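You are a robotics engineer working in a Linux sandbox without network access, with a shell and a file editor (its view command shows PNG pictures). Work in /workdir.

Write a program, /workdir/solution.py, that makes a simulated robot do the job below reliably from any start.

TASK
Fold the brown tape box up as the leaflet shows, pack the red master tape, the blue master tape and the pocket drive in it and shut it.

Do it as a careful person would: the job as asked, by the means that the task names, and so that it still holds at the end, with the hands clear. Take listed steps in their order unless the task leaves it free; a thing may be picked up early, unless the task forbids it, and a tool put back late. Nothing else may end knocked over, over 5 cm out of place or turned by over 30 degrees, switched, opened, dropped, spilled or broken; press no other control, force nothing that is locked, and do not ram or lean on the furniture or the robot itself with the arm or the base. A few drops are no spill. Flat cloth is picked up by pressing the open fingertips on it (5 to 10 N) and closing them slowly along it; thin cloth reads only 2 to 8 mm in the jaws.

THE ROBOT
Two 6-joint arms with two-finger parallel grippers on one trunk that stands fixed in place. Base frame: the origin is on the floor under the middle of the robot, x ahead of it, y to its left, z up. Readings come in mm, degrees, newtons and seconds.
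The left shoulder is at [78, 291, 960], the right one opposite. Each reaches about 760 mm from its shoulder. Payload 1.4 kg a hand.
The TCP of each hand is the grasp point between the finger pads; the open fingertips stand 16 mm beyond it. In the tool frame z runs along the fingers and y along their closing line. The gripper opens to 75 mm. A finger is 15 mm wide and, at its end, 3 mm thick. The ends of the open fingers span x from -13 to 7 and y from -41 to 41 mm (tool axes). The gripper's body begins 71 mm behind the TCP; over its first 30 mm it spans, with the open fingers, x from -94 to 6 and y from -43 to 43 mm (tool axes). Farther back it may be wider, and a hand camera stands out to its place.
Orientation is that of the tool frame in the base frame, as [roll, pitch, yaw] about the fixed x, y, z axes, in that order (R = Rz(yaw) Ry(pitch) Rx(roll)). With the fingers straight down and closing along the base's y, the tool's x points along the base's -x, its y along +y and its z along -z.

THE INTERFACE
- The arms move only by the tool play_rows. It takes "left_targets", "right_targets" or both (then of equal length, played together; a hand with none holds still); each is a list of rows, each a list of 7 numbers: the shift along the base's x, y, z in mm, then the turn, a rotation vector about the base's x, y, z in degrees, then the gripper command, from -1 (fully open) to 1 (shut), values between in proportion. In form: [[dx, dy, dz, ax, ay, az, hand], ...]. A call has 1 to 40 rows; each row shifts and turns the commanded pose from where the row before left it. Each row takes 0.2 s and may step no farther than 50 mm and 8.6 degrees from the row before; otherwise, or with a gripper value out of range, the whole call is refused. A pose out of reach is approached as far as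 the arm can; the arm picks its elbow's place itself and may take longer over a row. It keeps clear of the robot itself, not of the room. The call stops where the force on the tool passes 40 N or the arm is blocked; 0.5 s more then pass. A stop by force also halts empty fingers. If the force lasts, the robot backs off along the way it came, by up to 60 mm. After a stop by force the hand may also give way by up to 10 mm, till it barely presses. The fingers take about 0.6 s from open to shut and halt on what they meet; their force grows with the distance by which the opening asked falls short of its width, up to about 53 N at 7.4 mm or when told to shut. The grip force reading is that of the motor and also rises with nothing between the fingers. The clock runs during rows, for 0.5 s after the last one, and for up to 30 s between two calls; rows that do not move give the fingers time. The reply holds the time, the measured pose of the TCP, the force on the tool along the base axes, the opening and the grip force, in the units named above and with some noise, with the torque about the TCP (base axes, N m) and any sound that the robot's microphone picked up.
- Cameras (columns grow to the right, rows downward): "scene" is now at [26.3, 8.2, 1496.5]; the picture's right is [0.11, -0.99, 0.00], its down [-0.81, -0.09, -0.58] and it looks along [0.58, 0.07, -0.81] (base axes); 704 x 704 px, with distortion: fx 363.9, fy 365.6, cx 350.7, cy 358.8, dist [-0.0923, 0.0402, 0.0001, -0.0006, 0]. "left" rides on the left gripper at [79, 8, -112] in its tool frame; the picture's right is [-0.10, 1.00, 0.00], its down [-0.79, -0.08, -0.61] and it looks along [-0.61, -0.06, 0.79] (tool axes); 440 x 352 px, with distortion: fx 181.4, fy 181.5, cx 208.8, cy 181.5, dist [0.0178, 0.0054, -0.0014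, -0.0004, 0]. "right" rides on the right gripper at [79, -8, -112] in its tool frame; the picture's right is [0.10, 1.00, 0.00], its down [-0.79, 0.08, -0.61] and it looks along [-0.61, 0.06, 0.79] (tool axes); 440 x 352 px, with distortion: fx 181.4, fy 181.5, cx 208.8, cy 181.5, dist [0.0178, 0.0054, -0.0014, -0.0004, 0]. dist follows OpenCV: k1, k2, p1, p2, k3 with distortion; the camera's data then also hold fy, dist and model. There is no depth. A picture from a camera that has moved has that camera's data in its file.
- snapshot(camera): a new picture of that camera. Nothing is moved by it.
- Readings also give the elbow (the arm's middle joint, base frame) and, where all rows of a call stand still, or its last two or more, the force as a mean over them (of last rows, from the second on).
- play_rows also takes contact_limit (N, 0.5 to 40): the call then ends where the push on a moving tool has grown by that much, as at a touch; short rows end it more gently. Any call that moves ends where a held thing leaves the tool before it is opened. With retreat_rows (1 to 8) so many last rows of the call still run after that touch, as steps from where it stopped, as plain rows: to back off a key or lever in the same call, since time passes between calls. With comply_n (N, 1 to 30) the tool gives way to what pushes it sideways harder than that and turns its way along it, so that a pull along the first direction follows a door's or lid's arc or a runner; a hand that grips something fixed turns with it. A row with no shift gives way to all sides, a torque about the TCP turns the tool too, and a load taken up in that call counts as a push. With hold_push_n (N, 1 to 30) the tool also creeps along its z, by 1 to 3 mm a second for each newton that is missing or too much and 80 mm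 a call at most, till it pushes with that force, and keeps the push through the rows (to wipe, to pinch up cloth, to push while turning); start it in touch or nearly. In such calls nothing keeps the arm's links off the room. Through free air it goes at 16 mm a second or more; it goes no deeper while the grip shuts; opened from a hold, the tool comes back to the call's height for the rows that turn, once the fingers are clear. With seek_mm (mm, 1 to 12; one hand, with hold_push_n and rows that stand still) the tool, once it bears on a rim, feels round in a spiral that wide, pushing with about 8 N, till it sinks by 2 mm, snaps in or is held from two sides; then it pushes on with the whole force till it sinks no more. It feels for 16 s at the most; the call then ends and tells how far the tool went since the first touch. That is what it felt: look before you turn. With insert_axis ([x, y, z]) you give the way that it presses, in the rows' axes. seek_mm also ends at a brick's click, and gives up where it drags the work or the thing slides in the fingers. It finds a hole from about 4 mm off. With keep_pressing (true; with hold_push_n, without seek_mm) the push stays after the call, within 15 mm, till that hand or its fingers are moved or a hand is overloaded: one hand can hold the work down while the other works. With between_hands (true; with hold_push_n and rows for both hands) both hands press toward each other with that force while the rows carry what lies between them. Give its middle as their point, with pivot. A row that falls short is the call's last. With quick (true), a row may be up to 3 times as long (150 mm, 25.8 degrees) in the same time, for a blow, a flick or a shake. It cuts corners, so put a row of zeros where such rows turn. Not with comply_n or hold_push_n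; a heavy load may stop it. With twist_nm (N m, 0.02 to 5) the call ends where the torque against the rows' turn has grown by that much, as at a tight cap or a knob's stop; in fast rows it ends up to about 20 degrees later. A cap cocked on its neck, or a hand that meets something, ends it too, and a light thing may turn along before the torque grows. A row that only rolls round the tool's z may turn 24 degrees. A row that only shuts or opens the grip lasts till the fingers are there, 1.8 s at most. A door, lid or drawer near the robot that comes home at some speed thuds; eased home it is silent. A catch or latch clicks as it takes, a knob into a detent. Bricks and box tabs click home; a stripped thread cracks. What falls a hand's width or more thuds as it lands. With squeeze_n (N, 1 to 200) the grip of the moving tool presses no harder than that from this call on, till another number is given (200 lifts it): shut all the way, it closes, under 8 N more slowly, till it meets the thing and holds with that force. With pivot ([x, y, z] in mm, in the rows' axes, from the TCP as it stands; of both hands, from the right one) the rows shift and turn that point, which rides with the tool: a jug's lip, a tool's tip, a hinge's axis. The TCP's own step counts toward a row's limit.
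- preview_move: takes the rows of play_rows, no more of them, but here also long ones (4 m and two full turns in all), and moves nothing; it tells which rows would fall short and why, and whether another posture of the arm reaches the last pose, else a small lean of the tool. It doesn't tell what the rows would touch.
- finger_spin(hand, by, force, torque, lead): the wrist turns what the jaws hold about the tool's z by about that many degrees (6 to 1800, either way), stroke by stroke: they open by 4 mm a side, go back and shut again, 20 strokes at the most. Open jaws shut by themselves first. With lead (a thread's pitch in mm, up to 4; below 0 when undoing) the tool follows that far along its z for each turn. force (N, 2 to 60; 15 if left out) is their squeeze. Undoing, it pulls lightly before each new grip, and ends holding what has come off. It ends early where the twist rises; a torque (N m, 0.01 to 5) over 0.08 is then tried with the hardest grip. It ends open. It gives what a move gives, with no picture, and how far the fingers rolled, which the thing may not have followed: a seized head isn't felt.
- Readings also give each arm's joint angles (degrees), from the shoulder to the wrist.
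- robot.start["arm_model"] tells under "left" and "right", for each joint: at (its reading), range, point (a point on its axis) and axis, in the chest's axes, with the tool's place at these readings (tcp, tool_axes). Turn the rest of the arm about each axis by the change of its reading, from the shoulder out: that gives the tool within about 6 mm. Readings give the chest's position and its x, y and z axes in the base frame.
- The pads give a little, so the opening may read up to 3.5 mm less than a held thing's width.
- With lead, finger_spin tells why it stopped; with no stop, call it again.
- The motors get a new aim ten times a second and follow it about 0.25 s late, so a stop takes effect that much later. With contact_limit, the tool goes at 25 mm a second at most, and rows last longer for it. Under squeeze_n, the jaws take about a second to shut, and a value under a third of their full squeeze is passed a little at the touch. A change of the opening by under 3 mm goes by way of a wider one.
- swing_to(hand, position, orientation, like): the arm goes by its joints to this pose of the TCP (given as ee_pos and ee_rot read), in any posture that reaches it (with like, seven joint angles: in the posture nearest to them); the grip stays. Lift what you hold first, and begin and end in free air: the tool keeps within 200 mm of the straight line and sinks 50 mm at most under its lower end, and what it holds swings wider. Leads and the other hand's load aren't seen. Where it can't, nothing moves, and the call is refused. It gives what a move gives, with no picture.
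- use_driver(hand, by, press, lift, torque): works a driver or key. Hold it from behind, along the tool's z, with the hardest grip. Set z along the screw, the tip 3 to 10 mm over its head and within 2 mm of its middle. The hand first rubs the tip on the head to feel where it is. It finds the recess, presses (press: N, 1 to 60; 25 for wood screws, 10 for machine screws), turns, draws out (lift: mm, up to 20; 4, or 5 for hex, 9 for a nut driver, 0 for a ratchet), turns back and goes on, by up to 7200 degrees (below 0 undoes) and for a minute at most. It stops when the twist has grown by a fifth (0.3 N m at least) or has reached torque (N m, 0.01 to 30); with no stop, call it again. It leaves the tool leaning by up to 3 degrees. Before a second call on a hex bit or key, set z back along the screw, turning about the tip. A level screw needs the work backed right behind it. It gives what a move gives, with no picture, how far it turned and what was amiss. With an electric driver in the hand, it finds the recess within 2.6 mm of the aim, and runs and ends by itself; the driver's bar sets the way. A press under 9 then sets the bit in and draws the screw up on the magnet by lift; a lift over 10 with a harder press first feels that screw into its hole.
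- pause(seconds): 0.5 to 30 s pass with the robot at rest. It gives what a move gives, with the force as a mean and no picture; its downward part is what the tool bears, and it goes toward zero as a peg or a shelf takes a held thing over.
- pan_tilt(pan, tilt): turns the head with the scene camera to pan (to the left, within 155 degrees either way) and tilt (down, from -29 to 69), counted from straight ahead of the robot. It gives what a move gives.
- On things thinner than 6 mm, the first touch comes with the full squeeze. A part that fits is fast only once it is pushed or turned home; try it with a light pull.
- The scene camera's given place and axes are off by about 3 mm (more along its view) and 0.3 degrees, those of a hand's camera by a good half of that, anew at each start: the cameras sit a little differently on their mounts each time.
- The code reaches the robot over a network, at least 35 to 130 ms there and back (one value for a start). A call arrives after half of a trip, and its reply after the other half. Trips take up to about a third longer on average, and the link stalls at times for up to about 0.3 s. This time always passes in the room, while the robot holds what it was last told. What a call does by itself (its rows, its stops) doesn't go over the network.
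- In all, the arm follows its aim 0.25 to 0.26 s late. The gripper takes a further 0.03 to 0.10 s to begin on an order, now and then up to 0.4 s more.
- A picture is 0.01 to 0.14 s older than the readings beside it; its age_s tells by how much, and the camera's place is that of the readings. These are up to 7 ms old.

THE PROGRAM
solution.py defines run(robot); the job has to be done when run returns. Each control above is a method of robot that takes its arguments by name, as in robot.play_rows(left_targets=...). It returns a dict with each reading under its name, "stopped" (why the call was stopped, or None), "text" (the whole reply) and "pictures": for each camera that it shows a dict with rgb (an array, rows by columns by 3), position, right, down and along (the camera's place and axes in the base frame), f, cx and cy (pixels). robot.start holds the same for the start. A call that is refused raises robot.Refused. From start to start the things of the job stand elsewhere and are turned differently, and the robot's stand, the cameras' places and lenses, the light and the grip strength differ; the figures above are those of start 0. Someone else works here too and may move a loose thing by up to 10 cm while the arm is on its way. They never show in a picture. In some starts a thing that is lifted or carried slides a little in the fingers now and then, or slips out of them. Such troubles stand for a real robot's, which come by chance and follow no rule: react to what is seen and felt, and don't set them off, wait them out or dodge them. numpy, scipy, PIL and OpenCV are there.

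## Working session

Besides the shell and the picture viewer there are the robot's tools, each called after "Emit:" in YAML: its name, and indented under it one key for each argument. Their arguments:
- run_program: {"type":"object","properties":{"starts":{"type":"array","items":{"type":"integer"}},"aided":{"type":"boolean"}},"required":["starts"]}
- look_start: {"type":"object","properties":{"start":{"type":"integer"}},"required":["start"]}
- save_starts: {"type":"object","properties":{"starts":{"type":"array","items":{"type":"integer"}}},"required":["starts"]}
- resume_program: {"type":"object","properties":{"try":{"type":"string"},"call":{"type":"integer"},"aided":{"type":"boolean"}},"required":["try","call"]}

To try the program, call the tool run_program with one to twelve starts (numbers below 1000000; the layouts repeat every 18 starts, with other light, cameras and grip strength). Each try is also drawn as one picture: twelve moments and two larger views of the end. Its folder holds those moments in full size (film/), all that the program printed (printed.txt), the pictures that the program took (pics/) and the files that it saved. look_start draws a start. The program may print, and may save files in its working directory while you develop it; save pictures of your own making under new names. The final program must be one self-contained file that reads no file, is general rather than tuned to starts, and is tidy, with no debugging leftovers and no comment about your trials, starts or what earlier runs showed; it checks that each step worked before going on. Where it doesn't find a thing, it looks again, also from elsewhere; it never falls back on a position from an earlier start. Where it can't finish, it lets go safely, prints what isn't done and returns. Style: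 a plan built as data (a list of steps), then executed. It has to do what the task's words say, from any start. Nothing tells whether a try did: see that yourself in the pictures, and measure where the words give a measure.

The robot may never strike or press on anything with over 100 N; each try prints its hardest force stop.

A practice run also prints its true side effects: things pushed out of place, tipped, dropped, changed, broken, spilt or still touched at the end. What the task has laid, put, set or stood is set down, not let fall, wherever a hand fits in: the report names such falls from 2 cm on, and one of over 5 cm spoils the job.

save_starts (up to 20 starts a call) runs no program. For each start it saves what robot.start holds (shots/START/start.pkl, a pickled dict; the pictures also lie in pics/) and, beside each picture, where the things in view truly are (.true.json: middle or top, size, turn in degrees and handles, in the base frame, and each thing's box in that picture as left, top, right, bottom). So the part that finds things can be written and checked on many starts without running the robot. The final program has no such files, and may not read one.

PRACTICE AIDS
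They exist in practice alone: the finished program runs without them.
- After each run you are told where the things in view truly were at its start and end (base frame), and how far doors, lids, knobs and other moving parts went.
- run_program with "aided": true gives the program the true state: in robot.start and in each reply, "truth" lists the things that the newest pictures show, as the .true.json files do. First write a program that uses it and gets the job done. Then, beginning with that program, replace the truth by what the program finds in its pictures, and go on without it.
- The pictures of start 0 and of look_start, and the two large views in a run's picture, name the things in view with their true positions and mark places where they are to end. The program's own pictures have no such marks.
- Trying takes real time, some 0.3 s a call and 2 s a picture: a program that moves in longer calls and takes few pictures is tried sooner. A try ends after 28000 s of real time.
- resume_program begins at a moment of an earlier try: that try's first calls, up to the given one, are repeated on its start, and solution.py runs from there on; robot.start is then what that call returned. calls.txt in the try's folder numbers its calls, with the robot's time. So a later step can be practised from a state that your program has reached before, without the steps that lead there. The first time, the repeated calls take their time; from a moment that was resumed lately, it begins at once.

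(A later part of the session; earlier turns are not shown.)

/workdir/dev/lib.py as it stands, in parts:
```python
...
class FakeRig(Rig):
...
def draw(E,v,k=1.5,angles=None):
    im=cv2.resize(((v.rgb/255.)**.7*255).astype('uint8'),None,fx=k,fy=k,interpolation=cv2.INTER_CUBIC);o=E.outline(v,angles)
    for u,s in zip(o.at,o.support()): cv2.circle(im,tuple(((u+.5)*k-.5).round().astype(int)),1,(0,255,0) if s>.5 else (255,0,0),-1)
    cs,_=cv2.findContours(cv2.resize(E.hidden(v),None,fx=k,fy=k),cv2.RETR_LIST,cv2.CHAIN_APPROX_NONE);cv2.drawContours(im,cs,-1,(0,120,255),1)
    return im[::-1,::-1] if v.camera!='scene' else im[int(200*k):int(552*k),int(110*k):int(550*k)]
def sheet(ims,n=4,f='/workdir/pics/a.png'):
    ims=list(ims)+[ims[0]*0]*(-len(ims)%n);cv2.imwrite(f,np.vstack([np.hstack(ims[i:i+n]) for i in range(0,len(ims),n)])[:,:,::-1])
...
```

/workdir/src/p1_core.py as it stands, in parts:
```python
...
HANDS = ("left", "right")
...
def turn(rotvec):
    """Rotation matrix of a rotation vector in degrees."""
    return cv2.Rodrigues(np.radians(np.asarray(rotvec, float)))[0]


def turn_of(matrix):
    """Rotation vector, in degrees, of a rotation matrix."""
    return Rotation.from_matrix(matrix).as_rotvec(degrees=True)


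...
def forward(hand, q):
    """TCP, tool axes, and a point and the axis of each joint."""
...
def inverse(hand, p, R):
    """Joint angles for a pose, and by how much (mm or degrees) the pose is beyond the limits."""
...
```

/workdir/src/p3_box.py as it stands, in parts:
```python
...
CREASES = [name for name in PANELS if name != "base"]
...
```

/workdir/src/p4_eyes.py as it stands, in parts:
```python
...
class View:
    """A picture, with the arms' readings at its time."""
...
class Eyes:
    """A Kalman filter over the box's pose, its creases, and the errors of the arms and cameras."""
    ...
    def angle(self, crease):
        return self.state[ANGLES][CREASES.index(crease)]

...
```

```bash
cd /workdir && cat > dev/lag.py <<'E'
exec(open('/workdir/dev/lib.py').read())
def lags(path,h='left'):
    L=pickle.load(open(path+'/log.pkl','rb'));q=lambda o:np.array(o[h+'_joint angles'])[[0,1,3,4,5,6]];P=list(forward(h,q(L[0][2]))[:2])
    for i,(n,k,o) in enumerate(L):
        if n!='play_rows': continue
        for r in k.get(h+'_targets') or []: P=[P[0]+r[:3],turn(r[3:6])@P[1]]
        p,R=forward(h,q(o))[:2];yield i,k,o,P[0]-p,turn_of(P[1]@R.T),inverse(h,*P)[0]-q(o)
        if o['stopped']: P=[p,R]
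if __name__=='__main__':
    for path in sys.argv[1:]:
        for i,k,o,d,a,dq in lags(path):
            if o['stopped'] or np.linalg.norm(d)>62: print(path[-7:],i,len(k.get('left_targets',[])),'%.0f'%np.linalg.norm(d),d.round(),'%.0f'%np.linalg.norm(a),dq.round(),np.round(o['left_contact_force']),(o['stopped'] or '')[30:60])
E
python3 dev/lag.py runs/042_start{14,5,17} | cut -c1-150
cat >> dev/lib.py <<'E'
def replay(d):
    rig=FakeRig();E=Eyes(rig);rig.reading={**{h+'_joint angles':np.insert(d['joints'][h],2,0) for h in HANDS},**{h+'_grip_width':d['openings'][h] for h in HANDS}}
    v=View(d['cam'],d['pic'],rig);v.laden=d['laden'];E.state[:]=d['state'];E.covariance=d['cov'].astype(float);return E,v
def trueangles(E,d): return np.array([d['truth'].get(n,E.angle(n)) for n in CREASES],float)
def views(r,s): return pickle.load(open(glob.glob('/workdir/runs/%03d_start%d'%(r,s))[0]+'/views.pkl','rb'))
E
python3 - <<'E'
exec(open('/workdir/dev/lib.py').read())
ims=[]
for s,ns in((14,(31,78,113,119)),(5,(57,78,92,188))):
    for d in views(42,s):
        if d['n'] in ns: E,v=replay(d);ims.append(draw(E,v,1,trueangles(E,d)))
sheet(ims)
E
```

```text
start14 34 13 100 [-71.  32. -63.] 17 [ 1.  7.  4.  5. -6.  2.] [ 4. -1. 23.] 
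start14 41 19 143 [-114.   40.  -77.] 8 [  9.   1.  24. -16.   5.   8.] [0. 0. 5.]  the force on the tool passed 
start14 54 19 128 [-102.   41.  -65.] 8 [  9.  -1.  25. -17.   7.   7.] [ 3. -1.  2.]  the force on the tool passed 
start14 67 19 112 [-77.  47. -66.] 20 [ -0.   5.   5.   9. -10.   3.] [ 3. -1. 24.] 
start14 74 28 110 [-76.  48. -64.] 21 [ -0.   5.   5.   9. -10.   3.] [ 4.  0. 21.] 
start14 81 28 115 [-82.  49. -63.] 21 [  1.   4.   5.  11. -10.   4.] [ 7. -1. 20.] 
start14 88 28 111 [-77.  49. -62.] 21 [ 0.  5.  5. 10. -9.  4.] [ 6. -1. 22.] 
start14 95 28 106 [-73.  49. -60.] 20 [  0.   5.   5.   9. -10.   3.] [ 5.  0. 24.] 
start14 102 19 98 [-63.  49. -57.] 18 [-0.  5.  5.  6. -9.  3.] [ 1. -1. 27.] 
start14 109 19 94 [-60.  48. -53.] 18 [ -1.   5.   4.   6. -10.   3.] [ 1. -1. 26.] 
start14 115 39 91 [-58.  47. -53.] 18 [ -1.   5.   4.   6. -12.   3.] [ 2. -0. 28.] 
start14 121 39 105 [-68.  56. -56.] 21 [  0.   5.   5.   9. -12.   4.] [ 2. -1. 24.] 
_start5 60 19 92 [ 47. -35. -71.] 16 [ -0.   5.   0. -20.  -3.  -4.] [-4.  2. 25.] 
_start5 67 28 94 [ 51. -35. -70.] 17 [ -0.   5.  -0. -21.  -3.  -4.] [-4.  2. 24.] 
_start5 74 28 91 [ 45. -33. -71.] 15 [ -0.   6.   0. -20.  -4.  -4.] [-4.  0. 25.] 
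_start5 81 20 84 [ 38. -31. -68.] 14 [ -0.   6.   1. -19.  -4.  -4.] [-4.  2. 25.] 
_start5 82 11 91 [ 45. -34. -72.] 15 [ -0.   6.   0. -20.  -3.  -4.] [-4.  1. 25.] 
_start5 88 38 96 [ 47. -33. -77.] 16 [ -0.   6.   1. -21.  -3.  -4.] [-4.  1. 23.] 
_start5 94 38 108 [ 60. -38. -81.] 19 [ -0.   6.  -0. -24.  -3.  -4.] [-5.  2. 23.] 
_start5 100 39 121 [ 74. -42. -86.] 23 [ -0.   5.   0. -28.  -2.  -5.] [-4.  2. 24.] 
_start5 106 39 142 [  85.  -47. -104.] 23 [ -1.  10.  -6. -26.  -3.  -5.] [-0.  1.  1.]  the force on the tool passed 
_start5 109 9 113 [-13.   7. 112.] 5 [  0.  -4. -15.  25.   0.   0.] [ 2. -1.  0.] 
_start5 110 0 114 [-13.   6. 113.] 5 [  0.  -4. -15.  25.  -0.   1.] [ 1. -1. -0.] 
_start5 111 23 113 [-15.   7. 112.] 6 [ -6.  10. -36.  30.  -3.  -5.] [-1.  0. -0.] 
_start5 114 23 109 [-13.   6. 108.] 5 [ -0.  -0. -24.  30.   0.   1.] [-1.  0. -0.] 
_start5 117 20 111 [-63.  16.  90.] 16 [-0. -9. -7. 31. -2.  2.] [ 5. -1.  8.] 
_start5 118 2 96 [-28.   5.  92.] 9 [ -0.  -8. -10.  26.  -2.   1.] [-1.  2.  6.] 
_start5 119 5 113 [-13.   5. 113.] 5 [ -0.  -7. -16.  28.  -0.   1.] [ 0.  0. -0.] 
_start5 120 22 113 [-14.   6. 112.] 6 [ -6.  11. -37.  30.  -3.  -5.] [ 0.  1. -1.] 
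_start5 123 23 111 [-14.   5. 110.] 6 [  0.  -5. -19.  30.  -1.   1.] [-2.  1.  0.] 
_start5 126 11 99 [-55.  18.  80.] 15 [  0. -10.  -6.  30.  -5.   1.] [ 2. -1. 19.] 
_start5 128 12 115 [-13.   7. 114.] 5 [ -0.  -6. -19.  31.  -1.   1.] [-1. -0. -1.] 
_start5 129 3 111 [-14.   7. 110.] 6 [ -0.  -5. -19.  30.  -1.   1.] [-0.  1. -0.] 
_start5 132 11 99 [-56.  19.  80.] 15 [ -0. -10.  -6.  30.  -5.   1.] [ 2. -1. 19.] 
_start5 134 12 115 [-12.   6. 114.] 5 [ -0.  -6. -19.  31.  -1.   1.] [ 1. -0. -1.] 
_start5 135 3 111 [-14.   7. 110.] 6 [ -0.  -5. -19.  30.  -1.   1.] [-1. -0. -0.] 
_start5 138 11 99 [-56.  18.  79.] 15 [ -0. -10.  -6.  30.  -5.   1.] [ 3. -2. 19.] 
_start5 139 39 63 [ 49. -28.  28.] 15 [-0. -5. -5. -4. -1. -4.] [-4.  0. 22.] 
_start5 140 12 114 [-12.   5. 114.] 5 [ -0.  -6. -19.  31.  -1.   1.] [-1.  1. -1.] 
_start5 141 3 111 [-13.   7. 110.] 6 [ -0.  -5. -19.  30.  -1.   1.] [-1.  0. -0.] 
_start5 144 4 113 [-13.   7. 112.] 5 [ -0.  -6. -19.  31.  -0.   1.] [ 1. -2. -0.] 
_start5 147 4 110 [-14.   7. 109.] 6 [ -0. -10. -15.  31.  -0.   1.] [ 0. -1.  1.] 
_start5 148 10 113 [-15.   6. 111.] 6 [ -1. -11. -14.  30.  -3.   1.] [ 0.  0. -1.] 
_start5 149 5 114 [-13.   5. 113.] 5 [ -1.  -7. -19.  30.  -3.   0.] [ 1. -1. -0.] 
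_start5 150 21 113 [-14.   7. 112.] 6 [ -6.  11. -37.  30.  -3.  -5.] [ 0. -1. -0.] 
_start5 153 21 111 [-13.   4. 110.] 6 [ -0.   2. -28.  31.  -2.   0.] [-3.  2.  0.] 
_start5 157 5 62 [-40.   5.  47.] 12 [ -1.   0. -10.  20.  -6.  -0.] [ 2. -1. 20.] 
_start5 158 13 107 [-99.  22.  34.] 24 [ -0.  -5.  -1.  28. -10.   3.] [ 3.  0. 26.] 
_start5 159 11 117 [-11.   6. 117.] 5 [ -1.   1. -26.  30.  -2.   0.] [-2.  0. -0.] 
_start5 160 5 114 [-14.   6. 113.] 5 [ -1.   0. -26.  31.  -2.   1.] [ 1. -2. -0.] 
_start5 164 5 66 [-32.   5.  58.] 10 [ -1.   0. -13.  21.  -5.  -0.] [ 2. -1. 17.] 
_start5 165 19 148 [-140.   44.   14.] 36 [  0. -11.   1.  44. -13.   5.] [-0.  0.  3.]  the arm was blocked (hand on 
_start5 178 28 152 [-119.   37.  -87.] 28 [ 1.  6.  6. 15. -9.  5.] [ 0. -0.  1.]  the arm was blocked (hand on 
_start5 191 28 150 [-118.   41.  -83.] 28 [ 1.  5.  6. 16. -9.  4.] [ 1. -1.  1.]  the arm was blocked (hand on 
start17 31 20 77 [ 37. -12. -67.] 11 [ -1.   6.   1. -17.   1.  -3.] [-4. -1. 25.] 
start17 38 29 78 [ 38. -11. -68.] 11 [ -1.   6.   1. -17.   1.  -4.] [-3. -1. 24.] 
start17 45 29 80 [ 39. -10. -69.] 11 [ -1.   6.   1. -17.   1.  -4.] [-4. -1. 22.] 
start17 52 29 80 [ 36. -11. -70.] 11 [ -1.   6.   1. -17.   1.  -3.] [-3.  0. 24.] 
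start17 76 19 83 [ 44. -15. -68.] 13 [ -1.   6.   1. -18.   0.  -4.] [-2.  1. 22.] 
start17 77 11 90 [ 52. -15. -72.] 15 [ -1.   6.   1. -20.   1.  -4.] [-2. -1. 24.] 
start17 83 38 95 [ 55. -15. -76.] 15 [ -1.   6.   0. -20.   1.  -4.] [-4. -0. 24.] 
start17 89 39 99 [ 60. -15. -78.] 16 [ -1.   6.  -1. -21.   1.  -4.] [-9.  2. 24.] 
start17 106 13 71 [-25.   3. -67.] 6 [-0.  7.  2. -4. -3. -1.] [-2. -2. 21.] 
start17 107 5 69 [-32.   3. -61.] 8 [-0.  6.  3. -2. -3. -0.] [ 2. -2. 18.] 
start17 108 19 167 [-128.   39. -100.] 30 [  0.   8.   6.  16. -10.   4.] [0. 0. 2.]  the arm was blocked (hand on 
start17 121 19 162 [-126.   43.  -91.] 30 [ 1.  6.  6. 17. -8.  4.] [1. 1. 1.]  the arm was blocked (hand on 
start17 134 28 159 [-126.   44.  -86.] 30 [ 1.  5.  6. 18. -8.  4.] [-0.  0.  1.]  the arm was blocked (hand on 
```

View /workdir/pics/a.png

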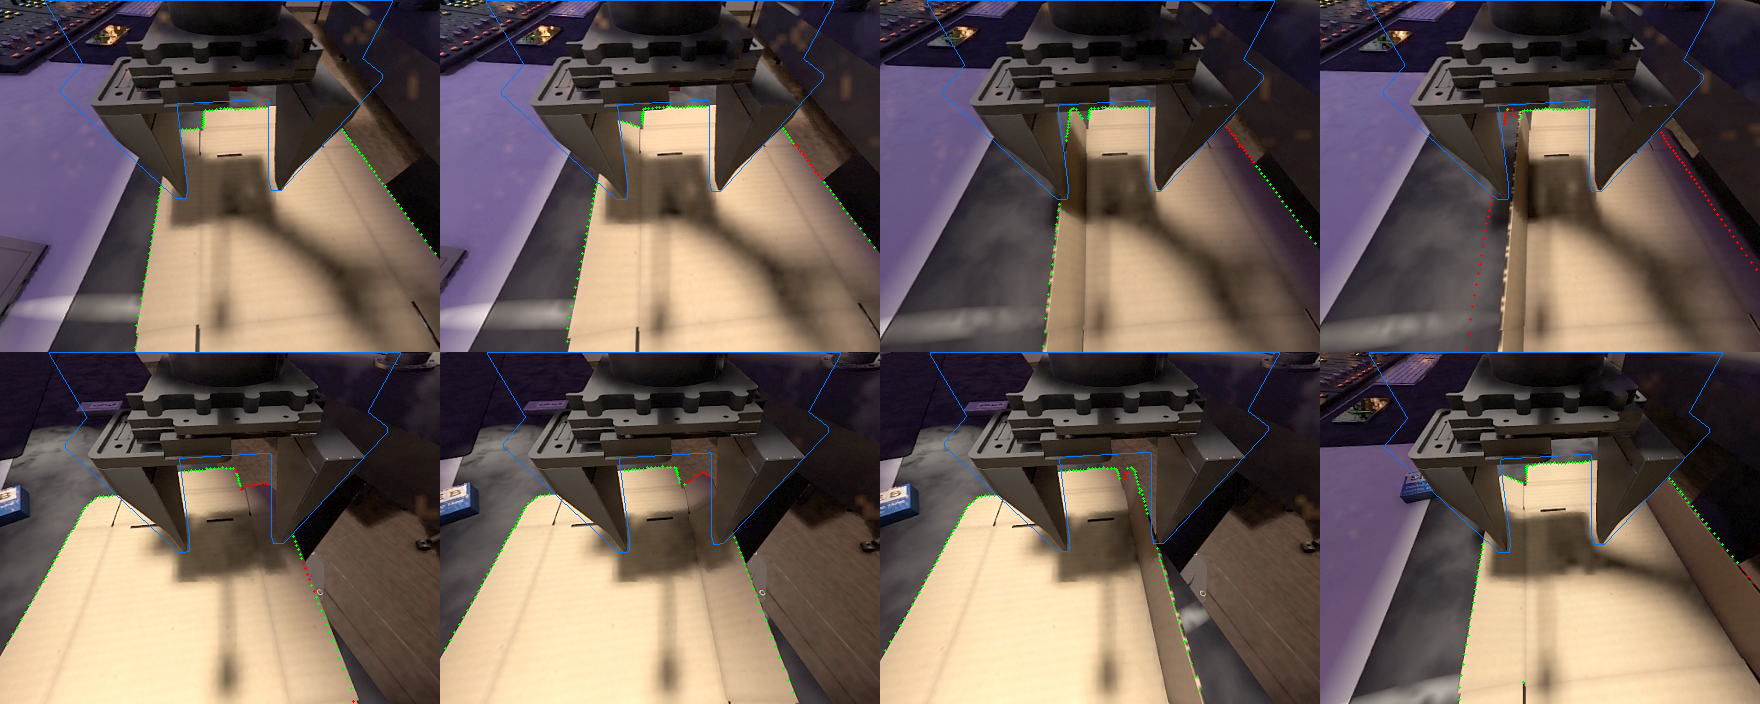

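```bash
cd /workdir && wc -l src/*.py dev/*.py && cat src/p1_core.py src/p2_rig.py
```

```text
   191 src/p1_core.py
   180 src/p2_rig.py
    72 src/p3_box.py
   388 src/p4_eyes.py
   156 src/p5_job.py
   239 src/p6_fold.py
   120 src/p7_items.py
    45 src/p8_lid.py
    50 src/p9_plan.py
    67 src/zz_dev.py
    51 dev/ba.py
    22 dev/cam.py
    40 dev/common.py
   163 dev/core.py
    17 dev/d1.py
    70 dev/dry.py
    13 dev/e1.py
    42 dev/e10.py
    29 dev/e11.py
    37 dev/e12.py
    20 dev/e2.py
    18 dev/e3.py
    17 dev/e4.py
    28 dev/e5.py
    17 dev/e6.py
    28 dev/e7.py
    25 dev/e8.py
    23 dev/e9.py
    18 dev/f1.py
    14 dev/f2.py
     6 dev/f3.py
     3 dev/f4.py
    23 dev/fitk.py
    63 dev/flatfit.py
    12 dev/hv.py
    41 dev/kin.py
    12 dev/lag.py
    32 dev/lib.py
    53 dev/lib0.py
    37 dev/lib1.py
    21 dev/model.py
     8 dev/mont.py
   258 dev/old_skills.py
    83 dev/rig0.py
    15 dev/t.py
  2867 total
import copy

import numpy as np
import cv2
from scipy.spatial.transform import Rotation
from scipy.ndimage import map_coordinates

X, Y, Z = np.eye(3)
HANDS = ("left", "right")


def vec(*values):
    return np.array(values, float)


def unit(v):
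    v = np.asarray(v, float)
    return v / (np.linalg.norm(v) + 1e-12)


def turn(rotvec):
    """Rotation matrix of a rotation vector in degrees."""
    return cv2.Rodrigues(np.radians(np.asarray(rotvec, float)))[0]


def turn_of(matrix):
    """Rotation vector, in degrees, of a rotation matrix."""
    return Rotation.from_matrix(matrix).as_rotvec(degrees=True)


def rx(a):
    return turn(X * a)


def ry(a):
    return turn(Y * a)


def rz(a):
    return turn(Z * a)


def sind(a):
    return np.sin(np.radians(a))


def cosd(a):
    return np.cos(np.radians(a))


def atan2d(y, x):
    return np.degrees(np.arctan2(y, x))


def wrap(a, period=360.0):
    return (a + period / 2) % period - period / 2


DOWN = np.diag([-1.0, 1.0, -1.0])


# ---------------------------------------------------------------- arm kinematics

SHOULDER_OUT, UPPER_ARM, FOREARM, ELBOW_BEND, WRIST = 20.0, 264.0, 252.2, 13.76, 74.0
TCP_FROM_WRIST = vec(44.0, 0, 166.3)
JOINT_LOW = vec(-100, -60, 24, -84.5, 6, -114.5)
JOINT_HIGH = vec(100, 112, 168, 84.5, 174, 114.5)


def side_of(hand):
    return 1.0 if hand == "left" else -1.0


def shoulder(hand):
    return vec(60, 300 * side_of(hand), 960)


def forward(hand, q):
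    """TCP, tool axes, and a point and the axis of each joint."""
    s = side_of(hand)
    plane = rz(-s * q[0])
    p2 = shoulder(hand) + plane @ X * SHOULDER_OUT
    along = lambda a: plane @ vec(sind(a), 0, cosd(a))
    p3 = p2 + UPPER_ARM * along(q[1])
    p4 = p3 + FOREARM * along(q[1] + q[2] - ELBOW_BEND)
    pitch = q[1] + q[2] + q[3]
    p5 = p4 + WRIST * along(pitch)
    wrist = plane @ ry(pitch)
    R = wrist @ rx(s * (90 - q[4])) @ rz(-s * q[5])
    axes = [-s * Z, plane @ Y, plane @ Y, plane @ Y, -s * wrist @ X, -s * R @ Z]
    return p5 + R @ TCP_FROM_WRIST, R, np.array([shoulder(hand), p2, p3, p4, p5, p5]), np.array(axes)


def inverse(hand, p, R):
    """Joint angles for a pose, and by how much (mm or degrees) the pose is beyond the limits."""
    s = side_of(hand)
    w = p - R @ TCP_FROM_WRIST - shoulder(hand)
    azimuth = atan2d(w[1], w[0])
    local = rz(-azimuth) @ R
    pitch = atan2d(local[0, 2], local[2, 2]) % 360
    lean = -np.degrees(np.arcsin(np.clip(local[1, 2], -1, 1)))
    roll = atan2d(local[1, 0], local[1, 1])
    r = np.hypot(w[0], w[1]) - SHOULDER_OUT - WRIST * sind(pitch)
    h = w[2] - WRIST * cosd(pitch)
    d = np.hypot(r, h)
    bend = np.degrees(np.arccos(np.clip((d * d - UPPER_ARM ** 2 - FOREARM ** 2) / (2 * UPPER_ARM * FOREARM), -1, 1)))
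    q2 = atan2d(r, h) - atan2d(FOREARM * sind(bend), UPPER_ARM + FOREARM * cosd(bend))
    q3 = bend + ELBOW_BEND
    q = vec(-s * azimuth, q2, q3, wrap(pitch - q2 - q3), 90 - s * lean, -s * roll)
    excess = max(np.max(JOINT_LOW - q), np.max(q - JOINT_HIGH)) + max(0.0, d - UPPER_ARM - FOREARM)
    return q, excess


def nearest_joints(hand, p, R, point):
    """Joint angles that put a point of the tool at p; its orientation gives way at the limits."""
    q, excess = inverse(hand, p - R @ point, R)
    if excess <= 0:
        return q
    q = np.clip(q, JOINT_LOW, JOINT_HIGH)
    for _ in range(25):
        tcp, now, at, axes = forward(hand, q)
        here = tcp + now @ point
        error = np.r_[p - here, 0.25 * turn_of(R @ now.T)]
        J = np.vstack([np.radians(np.cross(axes, here - at)).T, 0.25 * axes.T])
        free = np.ones(6, bool)
        for _ in range(3):
            step = np.linalg.solve((J * free).T @ (J * free) + 0.02 * np.eye(6), (J * free).T @ error)
            free &= ~(((q <= JOINT_LOW) & (step < 0)) | ((q >= JOINT_HIGH) & (step > 0)))
        step *= free * min(1.0, 10 / (np.abs(step).max() + 1e-9))
        q = np.clip(q + step, JOINT_LOW, JOINT_HIGH)
        if np.abs(step).max() < 0.02:
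            break
    return q


def weight_torques(hand, q):
    """Torque of the arm's own weight, in N m, about its three pitch joints."""
    tcp, R, at, axes = forward(hand, q)
    centres = np.array([(at[1] + at[2]) / 2, (at[2] + at[3]) / 2, at[4], tcp + R @ vec(-40, 0, -100)])
    weights = 9.81e-3 * vec(1.2, 0.9, 0.7, 0.9)
    outward = np.cross(axes[1], Z)
    return vec(*[weights[j:] @ ((centres[j:] - at[j + 1]) @ outward) for j in range(3)])


def bent(hand, q, errors):
    """True joint angles for read ones; errors holds six offsets and three compliances."""
    sag = np.zeros(6)
    sag[1:4] = errors[6:9] * weight_torques(hand, q)
    return q + errors[:6] + sag


def true_pose(hand, q, errors):
    tcp, R, _, _ = forward(hand, bent(hand, q, errors))
    return tcp + errors[9:12], R


def joints_for(hand, p, R, point, errors):
    """Read joint angles at which a point of the tool is truly at p."""
    q = np.clip(inverse(hand, p - R @ point, R)[0], JOINT_LOW, JOINT_HIGH)
    for _ in range(2):
        tcp, axes, _, _ = forward(hand, q)
        true_tcp, true_axes = true_pose(hand, q, errors)
        shift = true_tcp + true_axes @ point - tcp - axes @ point
        q = nearest_joints(hand, p - shift, axes @ true_axes.T @ R, point)
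    return q


class Frame:
    """An origin and axes in the base frame."""

    def __init__(self, origin, axes):
        self.origin, self.axes = np.asarray(origin, float), axes

    def at(self, x, y, z=0.0):
        return self.origin + self.axes @ vec(x, y, z)

    def local(self, points):
        return (points - self.origin) @ self.axes

    def world(self, points):
        return points @ self.axes.T + self.origin

    def seen_from(self, other):
        return Frame(other.local(self.origin), other.axes.T @ self.axes)

    def nudged(self, change):
        """Shifted and turned along its own axes."""
        return Frame(self.at(*change[:3]), self.axes @ turn(change[3:6]))

    def child(self, x, y, yaw):
        return Frame(self.at(x, y), self.axes @ rz(yaw))


# ---------------------------------------------------------------- moving the arms

TABLE = 750.0
OPEN = 75.0
TIP = vec(0, 0, 16)
COMPLIANCE = vec(0.72, 0.72, 0.72, 5.7, 5.7, 5.7)       # degrees per N m
STICTION = vec(0.22, 0.33, 0.33, 0.22, 0.28, 0.3)       # degrees that a joint trails its order
PARKED = {"left": vec(190, 440, 990), "right": vec(190, -440, 990)}


class Trouble(Exception):
    """A step did not go as planned."""


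def fingertip(side, opening):
    """The inner edge of one fingertip in the tool frame; side is the sign of its y."""
    return vec(0, side * opening / 2, 16)


class Goal:
    """Where a point of the tool is to be, the opening ordered, and the forces to exert.

    The joints are soft, so a force is exerted by ordering them beyond the pose by what it bends them.
    loads lists pairs of a point of the tool and a force along the base axes.
    """

    def __init__(self, place, axes, opening, point=TIP, loads=(), pace=25.0, rows=1):
        self.place, self.axes, self.opening, self.point = np.asarray(place, float), axes, opening, point
        self.force = sum((np.asarray(f, float) for _, f in loads), np.zeros(3))
        self.torque = sum((np.cross(axes @ (at - point), f) for at, f in loads), np.zeros(3))
        self.pace, self.rows = pace, rows

    def but(self, **changes):
        other = copy.copy(self)
        other.__dict__.update(changes)
        return other

    def about(self, point):
        """The same goal, told for another point of the tool."""
        shift = self.axes @ (point - self.point)
        return self.but(place=self.place + shift, point=point, torque=self.torque - np.cross(shift, self.force))

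    def eased(self, rows=3):
        return self.but(force=np.zeros(3), torque=np.zeros(3), rows=rows)

    def toward(self, other, share):
        mixed = {name: getattr(self, name) + share * (getattr(other, name) - getattr(self, name))
                 for name in ("place", "opening", "point", "force", "torque")}
        return other.but(axes=turn(share * turn_of(other.axes @ self.axes.T)) @ self.axes, **mixed)


class Rig:
    """Moves the hands to true poses, given the errors of the arms' readings."""

    def __init__(self, robot):
        self.robot = robot
        self.reading = robot.start
        self.errors = {hand: np.zeros(12) for hand in HANDS}
        self.ordered, self.wanted, self.drift, self.goal = {}, {}, {}, {}
        for hand in HANDS:
            self.restart(hand, min(OPEN, self.width(hand)))

    def restart(self, hand, opening):
        """Takes the measured pose for the ordered one."""
        self.ordered[hand] = self.wanted[hand] = self.joints(hand)
        self.drift[hand] = np.zeros(6)
        self.goal[hand] = Goal(self.where(hand), self.pose(hand)[1], opening)

    def joints(self, hand):
        return np.array(self.reading[hand + "_joint angles"])[[0, 1, 3, 4, 5, 6]]

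    def width(self, hand):
        return self.reading[hand + "_grip_width"]

    def laden(self, hand):
        return self.goal[hand].opening < 1 and self.width(hand) > 30

    def force(self, hand):
        return np.array(self.reading[hand + "_contact_force"])

    def pose(self, hand):
        return true_pose(hand, self.joints(hand), self.errors[hand])

    def where(self, hand, point=TIP):
        tcp, axes = self.pose(hand)
        return tcp + axes @ point

    def joints_at(self, hand, goal):
        return joints_for(hand, goal.place, goal.axes, goal.point, self.errors[hand])

    def reaches(self, hand, goal, elbow=0.0):
        """Whether the arm can take a goal's pose with room left in its joints, and more of it in the elbow."""
        q = self.joints_at(hand, goal)
        return bool(np.all(q > JOINT_LOW + 1) and np.all(q < JOINT_HIGH - 1) and q[2] > JOINT_LOW[2] + elbow)

    def order_for(self, hand, goal):
        """The joint angles to order for a goal, allowing for its loads and for friction."""
        q = self.joints_at(hand, goal)
        self.drift[hand] = np.clip(self.drift[hand] + (q - self.wanted[hand]) / 0.6, -1, 1)
        self.wanted[hand] = q
        tcp, R, at, axes = forward(hand, q)
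        torques = (np.cross(axes, tcp + R @ goal.point - at) @ goal.force + axes @ goal.torque) / 1000
        return np.clip(q + COMPLIANCE * torques + STICTION * self.drift[hand], JOINT_LOW - 0.3, JOINT_HIGH + 0.3)

    def line(self, hand, goals):
        """Goals, one a row, along straight lines through the given ones."""
        steps, last = [], self.goal[hand]
        for goal in goals:
            if np.abs(goal.point - last.point)[[0, 2]].max() > 0.1:
                last = last.about(goal.point)
            turned = np.linalg.norm(turn_of(goal.axes @ last.axes.T))
            moved = np.linalg.norm(goal.place - last.place)
            count = int(np.ceil(max(goal.rows, moved / goal.pace, turned / min(7.0, goal.pace / 2.5)) - 1e-6))
            steps += [last.toward(goal, i / count) for i in range(1, count + 1)]
            last = goal
        return steps

    def swing(self, hand, goal, height):
        """Goals that rise to a height over the table, turn the wrist the way that it can, and sink to a goal."""
        start = self.goal[hand].eased(1).about(goal.point)
        ends = [g.but(place=vec(*g.place[:2], max(g.place[2], TABLE + height)), pace=40.0) for g in (start, goal)]
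        first, last = (self.joints_at(hand, g) for g in ends)
        count = int(np.ceil(max(1, np.linalg.norm(ends[1].place - ends[0].place) / 40, np.abs(last - first)[3:].max() / 7)))
        across = [ends[0].toward(ends[1], i / count).but(
            axes=true_pose(hand, first + (last - first) * i / count, self.errors[hand])[1], pace=45.0, rows=1)
            for i in range(1, count + 1)]
        return ends[:1] * int(ends[0].place[2] > start.place[2] + 1) + across + [goal]

    def move(self, squeeze=None, **ways):
        """Takes the hands through their lists of goals, together."""
        steps = {hand: self.line(hand, goals) for hand, goals in ways.items()}
        rows = {hand: [] for hand in ways}
        for i in range(max(map(len, steps.values()))):
            orders, parts = {}, 1
            for hand in ways:
                self.goal[hand] = steps[hand][min(i, len(steps[hand]) - 1)]
                orders[hand] = self.order_for(hand, self.goal[hand])
                (a, A), (b, B) = (forward(hand, q)[:2] for q in (self.ordered[hand], orders[hand]))
                parts = max(parts, np.linalg.norm(b - a) / 48, np.linalg.norm(turn_of(B @ A.T)) / 8.3)
            for hand in ways:
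                poses = [forward(hand, q)[:2] for q in np.linspace(self.ordered[hand], orders[hand], int(np.ceil(parts)) + 1)]
                grip = float(np.clip(1 - 2 * self.goal[hand].opening / OPEN, -1, 1))
                rows[hand] += [[*map(float, b - a), *map(float, turn_of(B @ A.T)), grip]
                               for (a, A), (b, B) in zip(poses, poses[1:])]
                self.ordered[hand] = orders[hand]
        options = {} if squeeze is None else {"squeeze_n": squeeze}
        for i in range(0, max(map(len, rows.values())), 40):
            self.reading = self.robot.play_rows(**{hand + "_targets": r[i:i + 40] for hand, r in rows.items()}, **options)
            reasons = [str(why) for key, why in self.reading.items() if why and (key == "stopped" or "reach" in key)]
            if reasons:
                self.back_off()
                raise Trouble("a move was stopped: " + reasons[0])

    def back_off(self):
        """After a stop the ordered poses are unknown: lets go, lifts the hands clear and measures where they hang."""
        for hand in HANDS:
            low = self.where(hand)[2] < TABLE + 120
            opening = min(OPEN, self.width(hand) + 14) if low else self.goal[hand].opening
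            grip = float(1 - 2 * opening / OPEN)
            away = 5.0 if self.where(hand)[0] < 300 else 0.0
            rows = [[0, 0, 0, 0, 0, 0, grip]] * 2 + [[away, 0, 13, 0, 0, 0, grip]] * (5 if low else 1) + [[0, 0, 0, 0, 0, 0, grip]] * 2
            before = self.joints(hand)
            self.reading = self.robot.play_rows(**{hand + "_targets": rows})
            self.restart(hand, opening)
            self.drift[hand] = np.clip((self.joints(hand) - before) / 0.6, -1, 1)
            self.ordered[hand] = self.ordered[hand] + STICTION * self.drift[hand]

    def go(self, hand, *goals, squeeze=None):
        self.move(squeeze, **{hand: goals})

    def travel(self, height=90.0, **goals):
        self.move(200, **{hand: self.swing(hand, goal, height) for hand, goal in goals.items()})

    def wait(self, seconds):
        self.reading = self.robot.pause(seconds=seconds)

    def park(self, *hands):
        self.travel(130.0, **{hand: Goal(PARKED[hand], DOWN, OPEN) for hand in hands})
```

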